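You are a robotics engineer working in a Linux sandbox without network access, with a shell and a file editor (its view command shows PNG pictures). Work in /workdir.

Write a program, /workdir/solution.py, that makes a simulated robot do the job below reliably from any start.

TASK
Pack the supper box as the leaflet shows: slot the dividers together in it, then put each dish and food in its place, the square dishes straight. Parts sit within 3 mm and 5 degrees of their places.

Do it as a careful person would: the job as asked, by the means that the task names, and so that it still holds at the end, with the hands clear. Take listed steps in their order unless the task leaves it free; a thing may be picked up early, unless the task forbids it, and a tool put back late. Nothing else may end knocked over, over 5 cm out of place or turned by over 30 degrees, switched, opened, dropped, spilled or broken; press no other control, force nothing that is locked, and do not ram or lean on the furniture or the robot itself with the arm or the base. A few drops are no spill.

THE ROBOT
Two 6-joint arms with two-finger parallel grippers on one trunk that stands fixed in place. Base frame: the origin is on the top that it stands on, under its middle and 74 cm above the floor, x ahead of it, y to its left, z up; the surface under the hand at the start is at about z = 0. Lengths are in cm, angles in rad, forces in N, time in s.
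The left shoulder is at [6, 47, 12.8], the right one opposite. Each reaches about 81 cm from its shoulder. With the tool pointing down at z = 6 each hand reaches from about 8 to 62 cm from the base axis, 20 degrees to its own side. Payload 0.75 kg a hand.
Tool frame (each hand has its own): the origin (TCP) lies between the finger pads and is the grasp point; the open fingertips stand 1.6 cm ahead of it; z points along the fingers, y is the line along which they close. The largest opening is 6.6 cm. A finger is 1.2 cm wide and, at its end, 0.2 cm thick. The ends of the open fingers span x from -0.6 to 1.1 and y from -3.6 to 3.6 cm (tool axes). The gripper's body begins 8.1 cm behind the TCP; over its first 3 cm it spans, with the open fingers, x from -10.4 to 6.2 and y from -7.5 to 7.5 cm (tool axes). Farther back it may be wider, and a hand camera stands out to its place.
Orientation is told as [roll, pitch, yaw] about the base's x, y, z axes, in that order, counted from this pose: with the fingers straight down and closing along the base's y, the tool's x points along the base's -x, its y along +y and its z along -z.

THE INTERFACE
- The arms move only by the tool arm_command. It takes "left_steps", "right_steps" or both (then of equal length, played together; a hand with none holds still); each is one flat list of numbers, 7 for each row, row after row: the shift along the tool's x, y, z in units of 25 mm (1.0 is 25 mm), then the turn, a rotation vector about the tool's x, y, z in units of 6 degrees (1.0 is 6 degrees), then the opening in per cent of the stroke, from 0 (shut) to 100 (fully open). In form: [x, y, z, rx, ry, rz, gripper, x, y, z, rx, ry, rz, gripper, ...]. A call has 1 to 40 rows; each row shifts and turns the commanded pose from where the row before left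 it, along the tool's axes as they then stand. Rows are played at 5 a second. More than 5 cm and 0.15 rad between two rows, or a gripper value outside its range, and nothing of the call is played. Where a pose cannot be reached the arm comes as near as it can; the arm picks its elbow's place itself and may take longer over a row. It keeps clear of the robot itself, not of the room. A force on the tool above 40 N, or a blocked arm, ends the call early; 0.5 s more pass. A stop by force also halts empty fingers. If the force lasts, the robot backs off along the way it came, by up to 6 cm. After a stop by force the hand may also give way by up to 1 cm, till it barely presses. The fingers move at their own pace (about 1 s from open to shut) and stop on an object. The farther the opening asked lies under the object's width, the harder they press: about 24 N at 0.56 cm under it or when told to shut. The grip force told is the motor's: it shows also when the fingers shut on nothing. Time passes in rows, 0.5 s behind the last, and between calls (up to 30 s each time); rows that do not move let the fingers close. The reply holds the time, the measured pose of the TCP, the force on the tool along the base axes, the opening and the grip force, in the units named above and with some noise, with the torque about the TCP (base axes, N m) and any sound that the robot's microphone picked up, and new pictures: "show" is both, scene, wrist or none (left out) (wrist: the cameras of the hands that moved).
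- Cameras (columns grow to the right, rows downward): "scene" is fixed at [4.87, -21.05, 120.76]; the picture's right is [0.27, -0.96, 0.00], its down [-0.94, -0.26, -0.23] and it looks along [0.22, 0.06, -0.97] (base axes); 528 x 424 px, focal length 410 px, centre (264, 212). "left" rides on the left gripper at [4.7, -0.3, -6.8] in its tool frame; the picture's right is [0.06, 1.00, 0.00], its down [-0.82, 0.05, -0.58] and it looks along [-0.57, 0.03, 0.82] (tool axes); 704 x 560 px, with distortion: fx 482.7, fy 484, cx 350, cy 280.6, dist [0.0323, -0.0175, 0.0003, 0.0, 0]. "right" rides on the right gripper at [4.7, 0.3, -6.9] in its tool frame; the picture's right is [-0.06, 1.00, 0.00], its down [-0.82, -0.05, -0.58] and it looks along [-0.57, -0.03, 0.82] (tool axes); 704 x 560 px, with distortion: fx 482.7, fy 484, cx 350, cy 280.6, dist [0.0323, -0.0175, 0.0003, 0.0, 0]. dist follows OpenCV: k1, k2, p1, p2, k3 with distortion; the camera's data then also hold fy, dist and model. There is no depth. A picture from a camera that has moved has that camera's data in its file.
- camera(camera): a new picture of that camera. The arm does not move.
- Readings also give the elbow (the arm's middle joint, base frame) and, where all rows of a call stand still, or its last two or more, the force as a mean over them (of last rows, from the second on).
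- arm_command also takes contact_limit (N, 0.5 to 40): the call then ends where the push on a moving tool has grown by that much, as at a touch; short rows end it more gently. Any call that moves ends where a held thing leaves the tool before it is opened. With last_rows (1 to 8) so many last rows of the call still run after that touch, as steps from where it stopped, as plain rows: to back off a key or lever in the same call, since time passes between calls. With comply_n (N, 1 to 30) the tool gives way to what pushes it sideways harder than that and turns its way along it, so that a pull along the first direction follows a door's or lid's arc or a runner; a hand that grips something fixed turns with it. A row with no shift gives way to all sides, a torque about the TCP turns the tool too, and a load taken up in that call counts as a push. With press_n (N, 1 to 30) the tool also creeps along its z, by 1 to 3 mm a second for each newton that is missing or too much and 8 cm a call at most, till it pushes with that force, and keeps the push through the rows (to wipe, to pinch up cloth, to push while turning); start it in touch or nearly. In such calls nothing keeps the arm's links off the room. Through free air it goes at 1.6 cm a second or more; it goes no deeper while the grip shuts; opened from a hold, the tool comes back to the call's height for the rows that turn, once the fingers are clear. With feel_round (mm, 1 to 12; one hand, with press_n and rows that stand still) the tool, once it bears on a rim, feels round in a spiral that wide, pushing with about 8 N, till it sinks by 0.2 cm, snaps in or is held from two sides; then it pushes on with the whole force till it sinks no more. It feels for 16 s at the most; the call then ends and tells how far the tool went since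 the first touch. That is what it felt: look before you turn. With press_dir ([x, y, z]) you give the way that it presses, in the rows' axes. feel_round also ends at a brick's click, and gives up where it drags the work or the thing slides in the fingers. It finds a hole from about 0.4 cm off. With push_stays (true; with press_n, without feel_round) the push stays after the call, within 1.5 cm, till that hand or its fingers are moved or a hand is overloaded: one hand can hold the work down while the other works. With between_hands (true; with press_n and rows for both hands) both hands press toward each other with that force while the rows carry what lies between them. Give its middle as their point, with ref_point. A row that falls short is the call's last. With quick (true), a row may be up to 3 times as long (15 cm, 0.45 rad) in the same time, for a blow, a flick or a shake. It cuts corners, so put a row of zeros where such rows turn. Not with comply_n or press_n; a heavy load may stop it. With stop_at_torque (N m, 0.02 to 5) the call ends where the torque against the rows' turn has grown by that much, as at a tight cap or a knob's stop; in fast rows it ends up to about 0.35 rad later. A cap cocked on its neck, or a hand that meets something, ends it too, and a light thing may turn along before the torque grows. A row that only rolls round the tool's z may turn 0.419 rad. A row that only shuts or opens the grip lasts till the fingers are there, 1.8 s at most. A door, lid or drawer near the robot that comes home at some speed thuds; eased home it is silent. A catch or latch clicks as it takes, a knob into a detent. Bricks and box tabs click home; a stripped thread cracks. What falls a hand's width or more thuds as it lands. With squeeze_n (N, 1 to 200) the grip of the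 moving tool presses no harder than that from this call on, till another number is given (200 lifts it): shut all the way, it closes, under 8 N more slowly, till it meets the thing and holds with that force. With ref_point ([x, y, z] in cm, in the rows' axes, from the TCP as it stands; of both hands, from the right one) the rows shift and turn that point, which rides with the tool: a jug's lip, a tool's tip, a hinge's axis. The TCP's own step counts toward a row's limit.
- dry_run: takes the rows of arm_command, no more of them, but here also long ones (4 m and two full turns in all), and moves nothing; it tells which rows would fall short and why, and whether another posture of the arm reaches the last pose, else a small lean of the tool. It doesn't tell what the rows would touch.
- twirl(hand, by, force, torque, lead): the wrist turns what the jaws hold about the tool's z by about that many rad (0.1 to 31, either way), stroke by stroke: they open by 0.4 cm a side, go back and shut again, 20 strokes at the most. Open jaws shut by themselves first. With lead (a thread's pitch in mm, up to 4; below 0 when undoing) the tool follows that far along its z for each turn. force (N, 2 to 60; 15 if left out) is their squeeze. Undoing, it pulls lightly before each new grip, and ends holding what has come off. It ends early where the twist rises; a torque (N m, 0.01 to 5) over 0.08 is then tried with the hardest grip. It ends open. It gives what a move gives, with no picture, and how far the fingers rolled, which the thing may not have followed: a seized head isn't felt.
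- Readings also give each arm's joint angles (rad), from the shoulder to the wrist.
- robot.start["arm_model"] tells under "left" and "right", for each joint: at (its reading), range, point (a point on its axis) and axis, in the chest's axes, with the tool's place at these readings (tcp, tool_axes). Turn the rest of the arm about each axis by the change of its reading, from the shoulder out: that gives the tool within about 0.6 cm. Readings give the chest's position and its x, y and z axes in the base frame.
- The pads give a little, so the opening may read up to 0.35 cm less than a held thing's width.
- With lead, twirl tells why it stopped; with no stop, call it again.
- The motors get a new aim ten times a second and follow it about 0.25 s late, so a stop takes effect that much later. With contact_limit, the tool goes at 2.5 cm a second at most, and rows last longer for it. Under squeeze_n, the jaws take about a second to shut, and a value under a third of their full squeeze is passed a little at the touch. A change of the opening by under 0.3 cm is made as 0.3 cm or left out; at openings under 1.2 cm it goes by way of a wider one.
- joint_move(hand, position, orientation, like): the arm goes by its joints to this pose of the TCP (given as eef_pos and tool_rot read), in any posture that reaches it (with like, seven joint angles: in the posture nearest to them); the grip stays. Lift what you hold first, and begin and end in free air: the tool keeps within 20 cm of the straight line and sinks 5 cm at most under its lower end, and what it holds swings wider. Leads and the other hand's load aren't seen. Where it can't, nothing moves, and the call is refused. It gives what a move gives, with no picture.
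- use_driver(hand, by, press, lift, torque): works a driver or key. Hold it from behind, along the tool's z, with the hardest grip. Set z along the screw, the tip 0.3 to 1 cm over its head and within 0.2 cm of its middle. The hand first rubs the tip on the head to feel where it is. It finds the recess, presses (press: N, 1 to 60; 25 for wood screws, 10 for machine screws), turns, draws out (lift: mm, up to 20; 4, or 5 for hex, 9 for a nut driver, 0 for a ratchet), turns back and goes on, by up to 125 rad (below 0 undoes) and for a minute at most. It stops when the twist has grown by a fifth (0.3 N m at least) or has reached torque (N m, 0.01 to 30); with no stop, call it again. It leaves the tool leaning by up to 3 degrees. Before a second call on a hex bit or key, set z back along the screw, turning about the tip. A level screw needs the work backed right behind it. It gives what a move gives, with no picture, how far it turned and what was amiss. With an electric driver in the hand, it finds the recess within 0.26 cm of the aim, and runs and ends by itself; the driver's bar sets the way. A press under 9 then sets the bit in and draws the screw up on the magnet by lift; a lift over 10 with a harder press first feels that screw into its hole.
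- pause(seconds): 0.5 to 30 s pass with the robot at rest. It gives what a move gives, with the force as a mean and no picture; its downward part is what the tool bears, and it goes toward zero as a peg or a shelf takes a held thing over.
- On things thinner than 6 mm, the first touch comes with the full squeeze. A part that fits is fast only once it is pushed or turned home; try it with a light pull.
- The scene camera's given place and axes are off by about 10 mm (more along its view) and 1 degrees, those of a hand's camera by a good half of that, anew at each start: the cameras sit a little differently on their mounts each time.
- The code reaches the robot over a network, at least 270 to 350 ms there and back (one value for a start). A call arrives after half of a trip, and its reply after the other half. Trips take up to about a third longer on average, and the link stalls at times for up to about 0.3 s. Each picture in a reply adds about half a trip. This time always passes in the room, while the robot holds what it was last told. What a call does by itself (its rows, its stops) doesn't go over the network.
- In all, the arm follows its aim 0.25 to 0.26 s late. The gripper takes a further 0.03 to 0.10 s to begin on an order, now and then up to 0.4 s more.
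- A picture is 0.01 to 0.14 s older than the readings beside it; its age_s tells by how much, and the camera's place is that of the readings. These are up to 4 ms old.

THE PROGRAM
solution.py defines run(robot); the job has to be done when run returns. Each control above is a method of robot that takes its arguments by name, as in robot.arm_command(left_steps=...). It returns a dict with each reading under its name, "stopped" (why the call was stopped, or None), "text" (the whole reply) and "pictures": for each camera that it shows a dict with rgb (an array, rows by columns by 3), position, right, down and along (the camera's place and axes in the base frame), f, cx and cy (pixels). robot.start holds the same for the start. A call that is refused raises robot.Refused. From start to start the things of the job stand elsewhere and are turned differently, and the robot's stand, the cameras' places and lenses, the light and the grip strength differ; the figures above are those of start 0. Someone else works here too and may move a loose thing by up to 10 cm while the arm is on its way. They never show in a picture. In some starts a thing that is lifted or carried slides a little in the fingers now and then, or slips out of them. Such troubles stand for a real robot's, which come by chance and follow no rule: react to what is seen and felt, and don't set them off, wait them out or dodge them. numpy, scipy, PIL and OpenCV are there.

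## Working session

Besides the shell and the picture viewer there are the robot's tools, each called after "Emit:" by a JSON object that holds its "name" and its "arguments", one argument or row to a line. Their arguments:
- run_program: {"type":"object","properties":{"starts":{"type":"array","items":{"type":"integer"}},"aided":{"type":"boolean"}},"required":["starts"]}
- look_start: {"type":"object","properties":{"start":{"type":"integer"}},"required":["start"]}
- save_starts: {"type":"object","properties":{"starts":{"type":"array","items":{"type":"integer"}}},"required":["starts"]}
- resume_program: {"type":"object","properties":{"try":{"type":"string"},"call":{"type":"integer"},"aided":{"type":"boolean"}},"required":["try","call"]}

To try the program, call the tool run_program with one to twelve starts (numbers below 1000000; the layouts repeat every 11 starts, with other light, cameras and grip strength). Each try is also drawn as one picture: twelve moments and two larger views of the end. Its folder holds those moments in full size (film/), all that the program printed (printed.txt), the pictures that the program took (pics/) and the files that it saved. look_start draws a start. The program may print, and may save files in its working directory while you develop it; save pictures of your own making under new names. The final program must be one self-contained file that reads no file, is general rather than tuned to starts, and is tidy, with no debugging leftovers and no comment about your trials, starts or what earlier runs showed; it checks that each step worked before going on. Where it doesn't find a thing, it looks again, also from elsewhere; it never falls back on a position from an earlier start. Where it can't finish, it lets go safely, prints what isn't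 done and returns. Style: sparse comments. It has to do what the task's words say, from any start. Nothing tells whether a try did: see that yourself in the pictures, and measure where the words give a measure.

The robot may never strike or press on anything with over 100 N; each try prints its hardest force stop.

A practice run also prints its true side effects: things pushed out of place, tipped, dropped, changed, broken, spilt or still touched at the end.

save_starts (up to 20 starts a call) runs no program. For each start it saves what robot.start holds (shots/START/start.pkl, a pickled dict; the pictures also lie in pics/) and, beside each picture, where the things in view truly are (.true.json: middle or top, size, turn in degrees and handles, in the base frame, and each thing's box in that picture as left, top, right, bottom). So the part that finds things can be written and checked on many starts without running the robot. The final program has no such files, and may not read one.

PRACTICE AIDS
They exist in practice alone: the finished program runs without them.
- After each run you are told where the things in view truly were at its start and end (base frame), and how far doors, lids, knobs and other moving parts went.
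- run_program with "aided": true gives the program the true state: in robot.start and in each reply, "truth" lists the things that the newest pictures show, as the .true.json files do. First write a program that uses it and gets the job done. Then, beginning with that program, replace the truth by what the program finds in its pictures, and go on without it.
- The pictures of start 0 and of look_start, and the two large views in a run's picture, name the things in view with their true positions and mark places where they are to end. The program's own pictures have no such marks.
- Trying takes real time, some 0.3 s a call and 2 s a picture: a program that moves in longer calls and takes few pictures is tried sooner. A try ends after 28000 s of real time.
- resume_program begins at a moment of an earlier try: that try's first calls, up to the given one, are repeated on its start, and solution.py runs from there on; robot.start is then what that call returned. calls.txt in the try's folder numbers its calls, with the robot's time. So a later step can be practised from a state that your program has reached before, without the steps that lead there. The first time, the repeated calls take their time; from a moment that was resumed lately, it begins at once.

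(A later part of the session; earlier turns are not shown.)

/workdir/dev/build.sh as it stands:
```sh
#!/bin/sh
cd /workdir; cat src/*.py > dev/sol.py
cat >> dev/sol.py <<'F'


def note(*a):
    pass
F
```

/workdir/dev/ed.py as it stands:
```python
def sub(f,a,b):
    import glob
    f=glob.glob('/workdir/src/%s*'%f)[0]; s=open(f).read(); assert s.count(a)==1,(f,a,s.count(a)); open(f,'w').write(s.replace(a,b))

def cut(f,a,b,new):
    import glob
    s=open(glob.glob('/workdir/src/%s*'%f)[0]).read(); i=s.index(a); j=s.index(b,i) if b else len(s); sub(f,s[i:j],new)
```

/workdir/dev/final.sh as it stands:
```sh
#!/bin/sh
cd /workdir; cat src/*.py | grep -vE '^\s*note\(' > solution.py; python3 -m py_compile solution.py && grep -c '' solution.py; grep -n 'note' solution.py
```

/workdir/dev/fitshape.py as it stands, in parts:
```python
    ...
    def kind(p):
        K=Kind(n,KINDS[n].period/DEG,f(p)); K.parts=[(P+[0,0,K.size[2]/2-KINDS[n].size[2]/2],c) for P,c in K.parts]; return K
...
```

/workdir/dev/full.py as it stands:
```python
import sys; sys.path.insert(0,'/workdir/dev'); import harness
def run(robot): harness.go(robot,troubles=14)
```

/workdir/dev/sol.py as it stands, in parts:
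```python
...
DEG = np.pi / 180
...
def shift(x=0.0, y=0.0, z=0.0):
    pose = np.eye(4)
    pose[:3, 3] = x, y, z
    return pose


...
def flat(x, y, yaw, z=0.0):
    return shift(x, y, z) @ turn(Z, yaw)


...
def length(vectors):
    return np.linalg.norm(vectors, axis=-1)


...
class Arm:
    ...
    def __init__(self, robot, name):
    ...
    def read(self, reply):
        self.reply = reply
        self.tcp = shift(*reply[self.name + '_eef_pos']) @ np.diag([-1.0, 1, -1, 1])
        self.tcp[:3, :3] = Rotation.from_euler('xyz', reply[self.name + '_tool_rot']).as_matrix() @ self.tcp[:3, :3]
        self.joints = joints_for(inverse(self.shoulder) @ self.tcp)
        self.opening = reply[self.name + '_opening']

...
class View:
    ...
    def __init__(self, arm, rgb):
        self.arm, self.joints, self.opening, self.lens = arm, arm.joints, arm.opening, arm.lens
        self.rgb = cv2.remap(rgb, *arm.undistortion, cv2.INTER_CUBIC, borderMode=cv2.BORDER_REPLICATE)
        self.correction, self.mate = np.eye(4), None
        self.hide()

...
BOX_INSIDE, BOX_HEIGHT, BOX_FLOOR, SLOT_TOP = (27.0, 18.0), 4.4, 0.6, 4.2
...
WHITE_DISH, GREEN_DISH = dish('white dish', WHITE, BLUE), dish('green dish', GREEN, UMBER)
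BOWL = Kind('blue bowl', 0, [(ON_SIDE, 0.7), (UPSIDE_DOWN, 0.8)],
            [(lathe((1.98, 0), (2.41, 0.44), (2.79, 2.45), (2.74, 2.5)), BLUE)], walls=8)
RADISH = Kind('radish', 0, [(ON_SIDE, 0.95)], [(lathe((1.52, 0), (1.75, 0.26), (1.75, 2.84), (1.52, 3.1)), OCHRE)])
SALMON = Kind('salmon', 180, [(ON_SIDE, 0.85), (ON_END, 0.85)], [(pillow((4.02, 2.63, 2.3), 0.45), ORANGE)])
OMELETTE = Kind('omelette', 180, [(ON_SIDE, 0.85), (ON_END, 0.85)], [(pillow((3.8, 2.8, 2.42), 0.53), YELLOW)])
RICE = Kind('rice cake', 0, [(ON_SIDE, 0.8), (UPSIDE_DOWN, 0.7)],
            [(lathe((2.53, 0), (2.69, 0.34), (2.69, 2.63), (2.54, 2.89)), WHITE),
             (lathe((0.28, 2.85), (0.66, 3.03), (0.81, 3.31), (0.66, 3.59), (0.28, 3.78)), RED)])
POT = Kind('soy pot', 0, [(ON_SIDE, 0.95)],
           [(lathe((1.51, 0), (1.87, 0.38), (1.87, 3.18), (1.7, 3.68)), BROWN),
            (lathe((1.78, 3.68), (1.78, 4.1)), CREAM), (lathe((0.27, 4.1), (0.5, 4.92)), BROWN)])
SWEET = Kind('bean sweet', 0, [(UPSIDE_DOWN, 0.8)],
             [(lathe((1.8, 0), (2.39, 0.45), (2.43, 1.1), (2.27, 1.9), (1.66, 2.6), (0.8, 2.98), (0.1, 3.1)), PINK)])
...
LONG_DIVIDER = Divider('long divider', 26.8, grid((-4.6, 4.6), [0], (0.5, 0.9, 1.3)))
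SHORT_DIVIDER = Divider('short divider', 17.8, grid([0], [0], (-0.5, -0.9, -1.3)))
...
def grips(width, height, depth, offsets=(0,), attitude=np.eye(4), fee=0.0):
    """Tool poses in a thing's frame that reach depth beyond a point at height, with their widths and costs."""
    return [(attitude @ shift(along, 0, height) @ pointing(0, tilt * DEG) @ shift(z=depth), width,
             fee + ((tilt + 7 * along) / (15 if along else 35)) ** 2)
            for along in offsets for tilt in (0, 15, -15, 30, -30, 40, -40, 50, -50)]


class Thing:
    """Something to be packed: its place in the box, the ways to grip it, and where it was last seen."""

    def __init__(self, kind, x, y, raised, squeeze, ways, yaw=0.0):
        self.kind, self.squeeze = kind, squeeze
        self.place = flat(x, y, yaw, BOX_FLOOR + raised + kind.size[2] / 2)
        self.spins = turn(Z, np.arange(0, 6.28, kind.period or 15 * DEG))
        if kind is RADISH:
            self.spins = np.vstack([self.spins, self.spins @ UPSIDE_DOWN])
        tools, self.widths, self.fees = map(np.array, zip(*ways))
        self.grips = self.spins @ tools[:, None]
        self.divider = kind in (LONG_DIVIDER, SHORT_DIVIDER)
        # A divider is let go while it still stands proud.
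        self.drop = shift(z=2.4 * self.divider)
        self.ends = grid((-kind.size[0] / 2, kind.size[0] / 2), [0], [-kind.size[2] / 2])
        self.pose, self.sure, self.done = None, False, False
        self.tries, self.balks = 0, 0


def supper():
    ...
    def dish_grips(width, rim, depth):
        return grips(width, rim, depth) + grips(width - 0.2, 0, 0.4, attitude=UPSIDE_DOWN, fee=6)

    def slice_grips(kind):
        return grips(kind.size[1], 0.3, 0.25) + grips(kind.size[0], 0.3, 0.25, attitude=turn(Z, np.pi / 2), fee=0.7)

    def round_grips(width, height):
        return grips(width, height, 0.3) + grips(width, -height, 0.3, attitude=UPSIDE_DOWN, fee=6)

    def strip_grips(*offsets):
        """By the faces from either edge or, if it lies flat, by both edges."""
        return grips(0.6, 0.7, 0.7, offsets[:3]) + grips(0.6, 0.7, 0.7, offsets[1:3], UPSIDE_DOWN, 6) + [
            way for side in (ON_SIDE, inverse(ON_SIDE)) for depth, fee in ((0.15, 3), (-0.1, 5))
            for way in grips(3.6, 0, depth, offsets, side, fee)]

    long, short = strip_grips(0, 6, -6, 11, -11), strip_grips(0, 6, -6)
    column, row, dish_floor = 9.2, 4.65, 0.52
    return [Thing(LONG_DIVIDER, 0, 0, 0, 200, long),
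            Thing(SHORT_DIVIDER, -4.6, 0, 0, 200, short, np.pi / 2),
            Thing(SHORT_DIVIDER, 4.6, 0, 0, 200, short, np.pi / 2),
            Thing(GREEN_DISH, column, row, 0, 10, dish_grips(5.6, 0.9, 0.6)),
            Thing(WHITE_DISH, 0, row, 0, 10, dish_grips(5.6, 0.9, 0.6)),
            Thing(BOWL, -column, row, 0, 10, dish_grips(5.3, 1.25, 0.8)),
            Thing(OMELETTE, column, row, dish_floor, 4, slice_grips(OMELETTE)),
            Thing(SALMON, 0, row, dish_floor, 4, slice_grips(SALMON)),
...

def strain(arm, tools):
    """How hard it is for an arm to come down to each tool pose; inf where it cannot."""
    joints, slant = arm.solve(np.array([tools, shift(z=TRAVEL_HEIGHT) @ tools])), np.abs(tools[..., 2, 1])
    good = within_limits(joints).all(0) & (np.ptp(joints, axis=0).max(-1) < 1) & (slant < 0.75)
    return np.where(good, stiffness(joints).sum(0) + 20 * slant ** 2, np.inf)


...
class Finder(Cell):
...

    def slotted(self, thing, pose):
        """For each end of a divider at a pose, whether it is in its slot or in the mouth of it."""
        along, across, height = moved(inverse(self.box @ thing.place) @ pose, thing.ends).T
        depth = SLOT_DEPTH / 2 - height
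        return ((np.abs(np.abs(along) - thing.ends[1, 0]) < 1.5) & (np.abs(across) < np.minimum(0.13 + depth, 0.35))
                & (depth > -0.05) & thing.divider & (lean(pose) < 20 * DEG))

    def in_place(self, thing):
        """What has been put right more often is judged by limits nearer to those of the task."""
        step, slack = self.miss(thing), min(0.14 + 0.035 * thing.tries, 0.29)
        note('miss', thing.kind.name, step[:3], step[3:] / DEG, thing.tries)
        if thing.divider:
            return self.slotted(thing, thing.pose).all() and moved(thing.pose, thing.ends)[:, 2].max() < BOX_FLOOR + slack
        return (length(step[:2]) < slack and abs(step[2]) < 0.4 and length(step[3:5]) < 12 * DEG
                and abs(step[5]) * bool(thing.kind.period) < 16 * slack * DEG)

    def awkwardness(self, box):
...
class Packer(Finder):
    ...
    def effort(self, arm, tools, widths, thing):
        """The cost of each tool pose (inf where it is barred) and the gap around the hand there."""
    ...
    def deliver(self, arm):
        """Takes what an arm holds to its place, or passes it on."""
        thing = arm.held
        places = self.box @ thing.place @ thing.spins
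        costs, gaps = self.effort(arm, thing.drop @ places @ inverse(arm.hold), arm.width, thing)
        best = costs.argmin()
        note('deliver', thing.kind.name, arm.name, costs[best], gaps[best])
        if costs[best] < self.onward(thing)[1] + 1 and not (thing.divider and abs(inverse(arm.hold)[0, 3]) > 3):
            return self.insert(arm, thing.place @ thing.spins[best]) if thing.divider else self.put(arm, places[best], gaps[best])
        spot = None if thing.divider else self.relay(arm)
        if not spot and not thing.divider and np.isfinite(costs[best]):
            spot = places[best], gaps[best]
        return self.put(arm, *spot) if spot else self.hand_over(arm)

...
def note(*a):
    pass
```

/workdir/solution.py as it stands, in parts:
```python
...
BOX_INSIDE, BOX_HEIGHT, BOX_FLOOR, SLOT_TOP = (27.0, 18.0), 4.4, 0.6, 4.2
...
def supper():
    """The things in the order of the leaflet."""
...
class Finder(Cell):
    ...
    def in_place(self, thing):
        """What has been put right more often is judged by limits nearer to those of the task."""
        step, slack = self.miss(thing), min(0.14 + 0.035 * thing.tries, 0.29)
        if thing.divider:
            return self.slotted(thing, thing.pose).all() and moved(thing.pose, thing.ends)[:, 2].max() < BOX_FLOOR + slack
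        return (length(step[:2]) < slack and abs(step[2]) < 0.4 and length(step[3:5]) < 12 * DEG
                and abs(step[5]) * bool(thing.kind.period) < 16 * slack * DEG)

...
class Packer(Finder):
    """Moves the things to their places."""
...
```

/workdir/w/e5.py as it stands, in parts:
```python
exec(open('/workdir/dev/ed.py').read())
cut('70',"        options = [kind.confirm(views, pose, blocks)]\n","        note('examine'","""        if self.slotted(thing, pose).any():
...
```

```bash
cd /workdir; cat src/10_geometry.py; cat dev/ed.py; cat dev/score2.py; head -3 w/end058.txt
```

```text
"""Packs the supper box: dividers, then dishes, then foods, as the leaflet shows.

Each arm first calibrates its joints and its camera on the rim of the box. Things are then
found by colour, located by fitting their outlines, and checked after they are put down.
Lengths are in cm, angles in rad, poses are 4 x 4 matrices; the table top is z = 0.
"""
import functools
import itertools
from dataclasses import dataclass

import cv2
import numpy as np
from scipy.spatial.transform import Rotation

DEG = np.pi / 180
X, Y, Z = range(3)


class Trouble(Exception):
    """A step did not work out."""


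# A picture that shows nothing of what is sought can leave a fit without data.
MISHAPS = Trouble, ValueError, IndexError, cv2.error


# ---------------------------------------------------------------- geometry

def first(pair):
    return pair[0]


def shift(x=0.0, y=0.0, z=0.0):
    pose = np.eye(4)
    pose[:3, 3] = x, y, z
    return pose


def turn(axis, angle):
    """Rotation about a coordinate axis, for one angle or an array of them."""
    i, j = (axis + 1) % 3, (axis + 2) % 3
    pose = np.zeros(np.shape(angle) + (4, 4))
    pose[..., axis, axis] = pose[..., 3, 3] = 1
    pose[..., i, i] = pose[..., j, j] = np.cos(angle)
    pose[..., j, i] = np.sin(angle)
    pose[..., i, j] = -pose[..., j, i]
    return pose


def motion(step):
    """The pose of a shift and a rotation vector."""
    pose = shift(*step[:3])
    pose[:3, :3] = cv2.Rodrigues(np.array(step[3:], float))[0]
    return pose


def jumbled(poses, spread, random):
    """The poses, each shifted and turned at random along its own axes."""
    steps = random.normal(size=(len(poses), 6)) * spread
    poses = poses @ turn(Z, steps[:, 5]) @ turn(Y, steps[:, 4]) @ turn(X, steps[:, 3])
    poses[:, :3, 3] = moved(poses, steps[:, None, :3])[:, 0]
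    return poses


def inverse(pose):
    return np.linalg.inv(pose)


def offset(start, end):
    """The shift and rotation vector that lead from start to end, in the axes of start."""
    step = inverse(start) @ end
    return np.r_[step[:3, 3], Rotation.from_matrix(step[:3, :3]).as_rotvec()]


def moved(pose, points):
    return points @ np.swapaxes(pose[..., :3, :3], -1, -2) + pose[..., None, :3, 3]


def flat(x, y, yaw, z=0.0):
    return shift(x, y, z) @ turn(Z, yaw)


def heading(pose):
    return np.arctan2(pose[1, 0], pose[0, 0])


def level(pose):
    return flat(*pose[:2, 3], heading(pose))


def righted(pose):
    return flat(*pose[:2, 3], heading(pose), pose[2, 3])


def lean(pose):
    return np.arccos(np.clip(pose[2, 2], -1, 1))


def length(vectors):
    return np.linalg.norm(vectors, axis=-1)


def unit(vectors):
    return vectors / np.maximum(length(vectors), 1e-9)[..., None]


def grid(*axes):
    return np.array(list(itertools.product(*axes)), float)


def corners(size):
    return grid(*[(-s / 2, s / 2) for s in size])


def carried(pose, blocks):
    return [(pose @ at, half) for at, half in blocks]


def block(x, y, z, *half):
    """A box from its middle and three half sizes, or an upright cylinder from a radius and a half height."""
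    return shift(x, y, z), np.array(half, float)


def distance_to(blocks, centres, radii=0.0):
    """The least distance of each set of balls from the blocks."""
    least = np.full(centres.shape[:-2], np.inf)
    for pose, half in blocks:
        local = np.abs(moved(inverse(pose), centres))
        beyond = (local if len(half) == 3 else np.stack([length(local[..., :2]), local[..., 2]], -1)) - half
        least = np.minimum(least, (length(np.maximum(beyond, 0)) + np.minimum(beyond.max(-1), 0) - radii).min(-1))
    return least


def blocked(blocks, eyes, points):
    """For each eye and point, whether a block lies between them."""
    hit = np.zeros(np.broadcast_shapes(eyes.shape, points.shape)[:-1], bool)
    for pose, half in blocks:
        half = half if len(half) == 3 else half[[0, 0, 1]] * [0.9, 0.9, 1]
        start, end = moved(inverse(pose), eyes), moved(inverse(pose), points)
        times = (np.array([-half, half]).reshape(2, *[1] * hit.ndim, 3) - start) / (end - start + 1e-9)
        hit |= np.maximum(times.min(0).max(-1), 0) < np.minimum(times.max(0).min(-1), 0.99)
    return hit


def robust_fit(misses, start, spread, tolerance, rounds=5):
    """Gauss-Newton with Cauchy weights and a prior of the given widths about zero."""
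    values = np.array(start, float)
    for _ in range(rounds):
        errors = misses(values)
        slopes = np.array([misses(values + step) - errors for step in np.diag(spread) * 1e-4]) * 1e4
        weighted = slopes / (tolerance ** 2 + errors ** 2)
        values -= spread * np.linalg.solve(weighted @ slopes.T + np.eye(len(values)),
                                           weighted @ errors + values / spread)
    return values

def sub(f,a,b):
    import glob
    f=glob.glob('/workdir/src/%s*'%f)[0]; s=open(f).read(); assert s.count(a)==1,(f,a,s.count(a)); open(f,'w').write(s.replace(a,b))

def cut(f,a,b,new):
    import glob
    s=open(glob.glob('/workdir/src/%s*'%f)[0]).read(); i=s.index(a); j=s.index(b,i) if b else len(s); sub(f,s[i:j],new)
"""lines: start: box | long | short | short | bowl | white | green | radish | salmon | omelette | rice | pot | sweet (x y z yaw)"""
import sys,numpy as np
N='long short short bowl white green radish salmon omel rice pot sweet'.split()
P=np.array([(0,0,2.4),(4.6,0,2.4),(-4.6,0,2.4),(-9.2,4.65,1.85),(0,4.65,1.5),(9.2,4.65,1.5),(-9.2,4.65,2.67),(0,4.65,2.27),(9.2,4.65,2.33),(-9.2,-4.65,2.5),(0,-4.65,3.06),(9.2,-4.65,2.15)])
print('      '+' '.join('%6s'%n for n in N))
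for l in open(sys.argv[1]):
    if not l.strip(): continue
    s,r=l.split(':'); A=np.array([[float(v) for v in p.split()] for p in r.split('|')]); B,T=A[0],A[1:]
    def err(d):
        a=np.radians(B[3]+d); R=np.array([[np.cos(a),np.sin(a)],[-np.sin(a),np.cos(a)]]); L=(T[:,:2]-B[:2])@R.T
        if L[1,0]<L[2,0]: L[[1,2]]=L[[2,1]]
        return np.linalg.norm(L-P[:,:2],axis=1)
    f=min((0,180),key=lambda d:err(d).sum()); E=err(f)
    Y=[(T[k,3]-B[3]+45)%90-45 for k in (0,1,2,4,5)]+[(T[k,3]-B[3]+90)%180-90 for k in (7,8)]
    print(s,' ',' '.join('%6.1f'%(10*e) for e in E),' max mm %.1f'%(10*E.max()),'max yaw %d'%np.abs(Y).max(),'dz %.2f'%np.abs(T[:,2]-P[:,2]).max(),'flip',f)
107: 23.0 7.3 2.2 -6|23.0 7.3 2.4 174|27.5 6.8 2.4 -96|18.5 7.8 2.4 -96|14.4 12.9 1.9 105|23.5 11.9 1.5 -96|32.7 10.8 1.5 -97|14.4 12.9 2.7 98|23.7 11.9 2.3 174|32.7 10.8 2.3 -7|13.3 3.6 2.5 120|22.4 2.6 3.1 101|31.7 1.6 2.2 39
108: 38.1 1.9 2.2 -177|38.1 1.9 2.4 3|42.7 2.2 2.4 -87|33.6 1.7 2.4 -87|28.8 6.1 1.9 -48|37.9 6.5 1.5 -177|47.0 7.1 1.5 -86|28.8 6.0 2.7 45|37.7 6.6 2.3 -176|46.9 7.2 2.3 -177|29.2 -3.3 2.5 127|38.4 -2.7 3.1 -24|47.4 -2.2 2.2 129
109: 33.4 -11.8 2.2 -34|33.4 -11.7 2.4 -34|29.6 -9.2 2.4 -124|37.2 -14.3 2.4 56|38.4 -20.8 1.9 -30|30.8 -15.6 1.5 146|23.3 -10.6 1.5 57|38.5 -20.7 2.7 8|30.9 -15.5 2.3 145|23.2 -10.4 2.3 -34|43.6 -13.0 2.5 -70|36.0 -7.9 3.1 -158|28.4 -2.7 2.2 -90
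```

```bash
cd /workdir; cp -r src w/src_060; python3 - <<'E'
exec(open('/workdir/dev/ed.py').read())
sub('70',"""    def __init__(self, kind, x, y, raised, squeeze, ways, yaw=0.0):
        self.kind, self.squeeze = kind, squeeze
        self.place = flat(x, y, yaw, BOX_FLOOR + raised + kind.size[2] / 2)
""","""    def __init__(self, kind, x, y, squeeze, ways, yaw=0.0, dish=None):
        self.kind, self.squeeze, self.dish = kind, squeeze, dish
        self.place = flat(x, y, yaw, BOX_FLOOR + (DISH_FLOOR if dish else 0) + kind.size[2] / 2)
""")
cut('70',"    column, row, dish_floor = 9.2","\n\ndef strain","""    column, row = 9.2, 4.65
    green = Thing(GREEN_DISH, column, row, 10, dish_grips(5.6, 0.9, 0.6))
    white = Thing(WHITE_DISH, 0, row, 10, dish_grips(5.6, 0.9, 0.6))
    bowl = Thing(BOWL, -column, row, 10, dish_grips(5.3, 1.25, 0.8))
    return [Thing(LONG_DIVIDER, 0, 0, 200, long),
            Thing(SHORT_DIVIDER, -4.6, 0, 200, short, np.pi / 2),
            Thing(SHORT_DIVIDER, 4.6, 0, 200, short, np.pi / 2),
            green, white, bowl,
            Thing(OMELETTE, column, row, 4, slice_grips(OMELETTE), dish=green),
            Thing(SALMON, 0, row, 4, slice_grips(SALMON), dish=white),
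            Thing(RADISH, -column, row, 4, grips(3.5, 0.85, 0.3), dish=bowl),
            Thing(SWEET, column, -row, 4, round_grips(4.8, -0.3)),
            Thing(POT, 0, -row, 8, round_grips(3.75, -0.15)),
            Thing(RICE, -column, -row, 4, round_grips(5.25, -0.1))]
""")
sub('70',"""    def slotted(self, thing, pose):""","""    def stray(self, thing):
        \"\"\"How far the dish of a food stands from its own place.\"\"\"
        dish = thing.dish
        return (dish.pose - self.box @ dish.place)[:3, 3] * [1, 1, 0] if dish and dish.done else np.zeros(3)

    def slotted(self, thing, pose):""")
sub('70',"""        return (length(step[:2]) < slack and abs(step[2]) < 0.4 and length(step[3:5]) < 12 * DEG
                and abs(step[5]) * bool(thing.kind.period) < 16 * slack * DEG)
""","""        in_dish = (thing.pose - self.box @ thing.place)[:2, 3] - self.stray(thing)[:2]
        note('indish', thing.kind.name, length(in_dish), length(self.stray(thing)))
        return (length(step[:2]) < slack and length(in_dish) < slack + 0.04 and abs(step[2]) < 0.4
                and length(step[3:5]) < 12 * DEG and abs(step[5]) * bool(thing.kind.period) < 16 * slack * DEG)
""")
sub('80',"""        places = self.box @ thing.place @ thing.spins
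        costs, gaps = self.effort(arm, thing.drop""","""        places = shift(*self.stray(thing) / 2) @ self.box @ thing.place @ thing.spins
        costs, gaps = self.effort(arm, thing.drop""")
E
grep -n "BOX_FLOOR" src/*.py | head -5; grep -n "0\.52" src/*.py; grep -n "Thing(" dev/*.py | grep -v sol.py | grep -v full.py
```

```text
src/40_box.py:4:BOX_INSIDE, BOX_HEIGHT, BOX_FLOOR, SLOT_TOP = (27.0, 18.0), 4.4, 0.6, 4.2
src/40_box.py:5:SLOT_DEPTH = SLOT_TOP - BOX_FLOOR
src/70_job.py:16:        self.place = flat(x, y, yaw, BOX_FLOOR + (DISH_FLOOR if dish else 0) + kind.size[2] / 2)
src/70_job.py:112:            return self.slotted(thing, thing.pose).all() and moved(thing.pose, thing.ends)[:, 2].max() < BOX_FLOOR + slack
```

```bash
cd /workdir; sed -n 1,60p src/40_box.py; cat dev/harness.py | head -80
```

```text
# ---------------------------------------------------------------- box and calibration

BOX_INSIDE, BOX_HEIGHT, BOX_FLOOR, SLOT_TOP = (27.0, 18.0), 4.4, 0.6, 4.2
SLOT_DEPTH = SLOT_TOP - BOX_FLOOR
BOX_RIM = grid(np.linspace(-13.5, 13.5, 7), (-9, 9), [BOX_HEIGHT])
BOX_RIM = np.vstack([BOX_RIM, grid((-13.5, 13.5), np.linspace(-4.5, 4.5, 3), [BOX_HEIGHT])])
BOX_LINES = (grid(np.arange(-13, 14), (-9, 0, 9), [BOX_HEIGHT]),
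             grid((-13.5, -4.6, 4.6, 13.5), np.arange(-8.5, 9), [BOX_HEIGHT]))
BOX_WALLS = [wall for way in (1, -1) for wall in (block(13.8 * way, 0, 2.2, 0.3, 9.6, 2.2),
                                                   block(0, 9.3 * way, 2.2, 14.1, 0.3, 2.2))]
BOX_TOPS = [(shift(z=2.15) @ at, half * [1, 1, 0.02]) for at, half in BOX_WALLS]
TABLE_COLOUR = np.array([1, 0.733, 0.48])
ERROR_SPREAD = np.r_[np.array([1, 1, 1, 3, 3, 3]) * DEG, [0.5] * 3, [0.5 * DEG] * 3, [0.6] * 3, [0.8 * DEG] * 3]


def match_box(view, pose, reach, blocks=(), divided=False):
    """The red-to-black edges of the rim and the dividers and, close up, the rim against the table."""
    eye, segments = inverse(pose)[:3, 3], []
    for side in range(4):
        spin = turn(Z, side * np.pi / 2)
        far, wide = (13.51, 9.0) if side % 2 == 0 else (9.0, 13.51)
        out = spin[:3, 0] @ eye
        lines = [(far + 0.03, 4.38, LESS_RED) if out > far else (far, 4.29, LESS_RED)]
        if reach < 10 and out < far + 0.5:
            lines.append((far + 0.585, 4.38, BRIGHTER))
        if divided:
            lines += [(x - 0.3, SLOT_TOP, LESS_RED) for x in ((0,) if side % 2 else (-4.6, 4.6)) if out > x]
        segments += [(*moved(spin, np.array([[x, wide - 0.5, z], [x, 0.5 - wide, z]])), tone) for x, z, tone in lines]
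    return view.match_segments(pose, segments, 0.6 if length(eye) > 22 else 0.3, reach, blocks)


def spot_box(views):
    chart = max((view.from_above(view.rgb[..., 0] > 2.0 * view.rgb[..., 1] + 10, BOX_HEIGHT)[0] for view in views),
                key=np.sum)
    return rectangles(chart, BOX_INSIDE, 3, 60, 1)[0] if chart.sum() > 500 else None


def match_fingers(view, pose, reach):
    segments = []
    for side in (1, -1):
        chain = (np.array([[-2.13, 0.45, -4.55], [-0.51, 0, 0], [0.5, 0, 0], [0.5, 0.168, 0], [1.0, 1.3, -2.55]])
                 + [0, view.opening / 2, 0]) * [1, side, 1]
        for start, end in (chain[0:2], chain[1:3], chain[3:5]):
            start, end = start + 0.12 * unit(end - start), end + 0.12 * unit(start - end)
            segments.append((start, end, BRIGHTER) if side > 0 else (end, start, BRIGHTER))
    return view.match_segments(pose, segments, 0.1, reach, masked=False)


def measure_fingers(views):
    """Matches the outline of the open fingers in the mean of pictures with various backgrounds."""
    arm = views[0].arm
    blend = View(arm, views[0].rgb)
    blend.rgb, blend.opening = np.mean([view.rgb for view in views], 0, np.float32), views[0].opening
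    fits = [refine(shift(*step), ERROR_SPREAD[12:] * [1, 1, 1, 2, 2, 2], (70, 45, 25, 12, 6, 3, 3),
                   [(blend, arm.given_mount)], match_fingers) for step in grid(*[(0, 1, -1)] * 3)]
    pose, share, matches = max(fits, key=lambda fit: fit[1] - length(offset(np.eye(4), fit[0])[3:]))
    note('fingers', share, [0])
    if share < 0.6:
        raise Trouble(f'the {arm.name} camera does not show its fingers')
"""dev wrapper: logging, overlays, checkpoints"""
import sys,os,pickle,time,traceback,glob
sys.path.insert(0,'/workdir/dev')
import sol; from sol import *
from rec import Rec,Replay,load,unpack,End
import show
from mont import mont
np.set_printoptions(precision=2,suppress=True,linewidth=250)
NAMES={BOWL:"little blue bowl",WHITE_DISH:"square white dish",GREEN_DISH:"square green dish",RADISH:"simmered radish round",SALMON:"grilled salmon piece",OMELETTE:"rolled omelette slice",RICE:"moulded rice cake",POT:"lidded soy pot",SWEET:"pink bean sweet",LONG_DIVIDER:'long divider',SHORT_DIVIDER:'short divider'}
ARM=('errors','aim','sag','band','way','jaws','hold','width','gain')
def state(p):
    return dict(arms=[{**{k:getattr(a,k) for k in ARM},'held':a.held and p.things.index(a.held)} for a in p.arms],things=[{k:v for k,v in vars(t).items() if k in('pose','sure','tries','done','balks')} for t in p.things],
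                rest={k:v for k,v in vars(p).items() if k not in('arms','things')})
def restore(p,S):
    for a,d in zip(p.arms,S['arms']):
        for k in ARM: setattr(a,k,d.get(k,np.zeros(6)))
        a.set_errors(d['errors']); a.held=None if d['held'] is None else p.things[d['held']]
    for t,d in zip(p.things,S['things']): vars(t).update(d if isinstance(d,dict) else dict(pose=d[0],sure=d[1]))
    vars(p).update(S['rest'])
def overlay(v,kind,pose):
    im=show.base(v); p=inverse(v.camera)@pose
    try:
        P,_,_=kind.outline(p,90); show.dots(im,project(v.lens,moved(p,P)),(255,255,0))
    except Exception: pass
    return im
class Log:
    def __init__(s,robot,base=0,pics=True):
        s.r=robot; s.f=open('log.txt','w'); s.base=base; s.p=None; s.t0=time.time(); s.k=0; s.pics=pics; os.makedirs('ov',exist_ok=True); os.makedirs('ck',exist_ok=True)
    def fmt(s,a):
        if isinstance(a,(View,Packer)): return ''
        if isinstance(a,Thing): return a.kind.name
        if isinstance(a,Kind): return a.name
        if isinstance(a,(float,np.floating)): return '%.2f'%a
        if isinstance(a,(list,tuple)): return ' '.join(s.fmt(b) for b in a)
        if isinstance(a,np.ndarray) and a.shape==(4,4): return '<%.2f %.2f %.2f y%.1f t%.1f>'%(*a[:3,3],heading(a)/DEG,lean(a)/DEG)
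        if isinstance(a,np.ndarray): return ' '.join(str(a).split())
        return str(a)
    def truth(s,kind,pose):
        s.d=None; T=[t for t in s.r.last.get('truth') or [] if t['name']==NAMES.get(kind)]; B=s.r.truth.get('lacquer supper box')
        if not T or not B or s.p.box is None: return ''
        tb=flat(*B['centre'][:2],B['yaw']*DEG); tb=tb@turn(Z,np.pi*(tb[:2,0]@s.p.box[:2,0]<0)); M=s.p.box@inverse(tb)
        t=min(T,key=lambda t:length(moved(M,np.array([t['centre']]))[0]-pose[:3,3])); tp=M@flat(*t['centre'][:2],t['yaw']*DEG,t['centre'][2]); per=kind.period/DEG
        s.d=level(pose)[:3,:3].T@(tp-pose)[:3,3]
        return ' TRUE d%s y%.1f t%d'%(s.fmt(level(pose)[:3,:3].T@(tp-pose)[:3,3]),((heading(tp)-heading(pose))/DEG+per/2)%per-per/2 if per else 0,t['tilt'])
    def __call__(s,tag,*a):
        n=s.base+s.r.n; line=s.fmt(a)
        kind=next((x for x in a if isinstance(x,Kind)),None); pose=next((x for x in a if isinstance(x,np.ndarray) and x.shape==(4,4)),None)
        views=[v for x in a for v in (x if isinstance(x,list) else [x]) if isinstance(v,View)]
        if kind and pose is not None:
            line+=s.truth(kind,pose)
            if views and s.pics: mont([show.text(overlay(v,kind,pose),'%d %s'%(n,tag)) for v in views],'ov/%03d_%s.jpg'%(n,tag),len(views))
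        if tag=='step': pickle.dump(state(a[0]),open('ck/%d.pkl'%n,'wb'))
        s.f.write('%d t%.0f r%.0f %s %s\n'%(n,s.r.last['time_s'],time.time()-s.t0,tag,' '.join(line.split()))); s.f.flush()
        if s.r.n>s.calls and tag=='step': raise Abort()
class Abort(BaseException): pass
def go(robot,resume=None,body=None,record=True,troubles=6,cheat=False,calls=1600):
    robot=Rec(robot) if record else robot; log=Log(robot,resume[1] if resume else 0); sol.note=log; log.calls=calls
    left=[troubles]
    def pr(*a):
        log('PRINT',*a); left[0]-='dropped' not in a[0]
        if left[0]<0: raise Abort()
    sol.print=pr
    init=Packer.__init__
    def hooked(p,r):
        log.p=p
        if resume:
            now=r.start; r.start=pickle.load(open('/workdir/runs/%s/start.pkl'%resume[0],'rb')); init(p,r)
            restore(p,pickle.load(open('/workdir/runs/%s/ck/%d.pkl'%resume,'rb')))
            for a in p.arms: a.read(now)
        else: init(p,r)
        pickle.dump(r.start,open('start.pkl','wb'))
    Packer.__init__=hooked
    if cheat:
        watch=Packer.watch
        def cheated(p,arm,*a):
            out=watch(p,arm,*a); pose=arm.tool()@arm.hold; log.truth(arm.held.kind,pose)
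            if log.d is not None and abs(log.d[0])>.25: log('CHEAT',log.d); arm.hold=arm.hold@shift(log.d[0])
            return out
        Packer.watch=cheated
    if resume: Packer.take_stock=lambda p:None
```

```bash
cd /workdir; python3 - <<'E'
exec(open('/workdir/dev/ed.py').read())
sub('40',"SLOT_DEPTH = SLOT_TOP - BOX_FLOOR\n","SLOT_DEPTH, DISH_FLOOR = SLOT_TOP - BOX_FLOOR, 0.52\n")
E
sh dev/build.sh; sh dev/final.sh; cp solution.py w/solution_061.py
python3 - <<'E'
import sys,importlib.util,pickle,glob,numpy as np
def load(p,n):
    sp=importlib.util.spec_from_file_location(n,p); m=importlib.util.module_from_spec(sp); sys.modules[n]=m; sp.loader.exec_module(m); return m
a=load('/workdir/w/solution_058.py','a'); b=load('/workdir/solution.py','b')
for s,t in zip(a.supper(),b.supper()):
    print(t.kind.name,np.allclose(s.place,t.place),np.allclose(s.grips,t.grips),s.squeeze==t.squeeze,t.dish and t.dish.kind.name)
r=type('R',(),{})(); r.start=pickle.load(open('/workdir/runs/060_start128/start.pkl','rb'))
p=b.Packer(r); p.box=b.flat(30,3,0.7)
for t in p.things: t.pose=p.box@t.place; t.done=True
print([bool(p.in_place(t)) for t in p.things])
p.things[3].pose=b.shift(0.13,0)@p.things[3].pose; p.things[6].pose=b.shift(-0.1,0)@p.things[6].pose
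print(p.stray(p.things[6]),[bool(p.in_place(t)) for t in p.things])
E
python3 -m pyflakes solution.py 2>&1 | head; awk 'length>130' solution.py | wc -l
```

```text
1939
1358:        """Calibrates, then notes where everything seems to be."""
long divider True True True None
short divider True True True None
short divider True True True None
green dish True True True None
white dish True True True None
blue bowl True True True None
omelette True True True green dish
salmon True True True white dish
radish True True True blue bowl
bean sweet True True True None
soy pot True True True None
rice cake True True True None
[True, True, True, True, True, True, True, True, True, True, True, True]
[0.13 0.   0.  ] [True, True, True, True, True, True, False, True, True, True, True, True]
python3.13: No module named pyflakes
0
```

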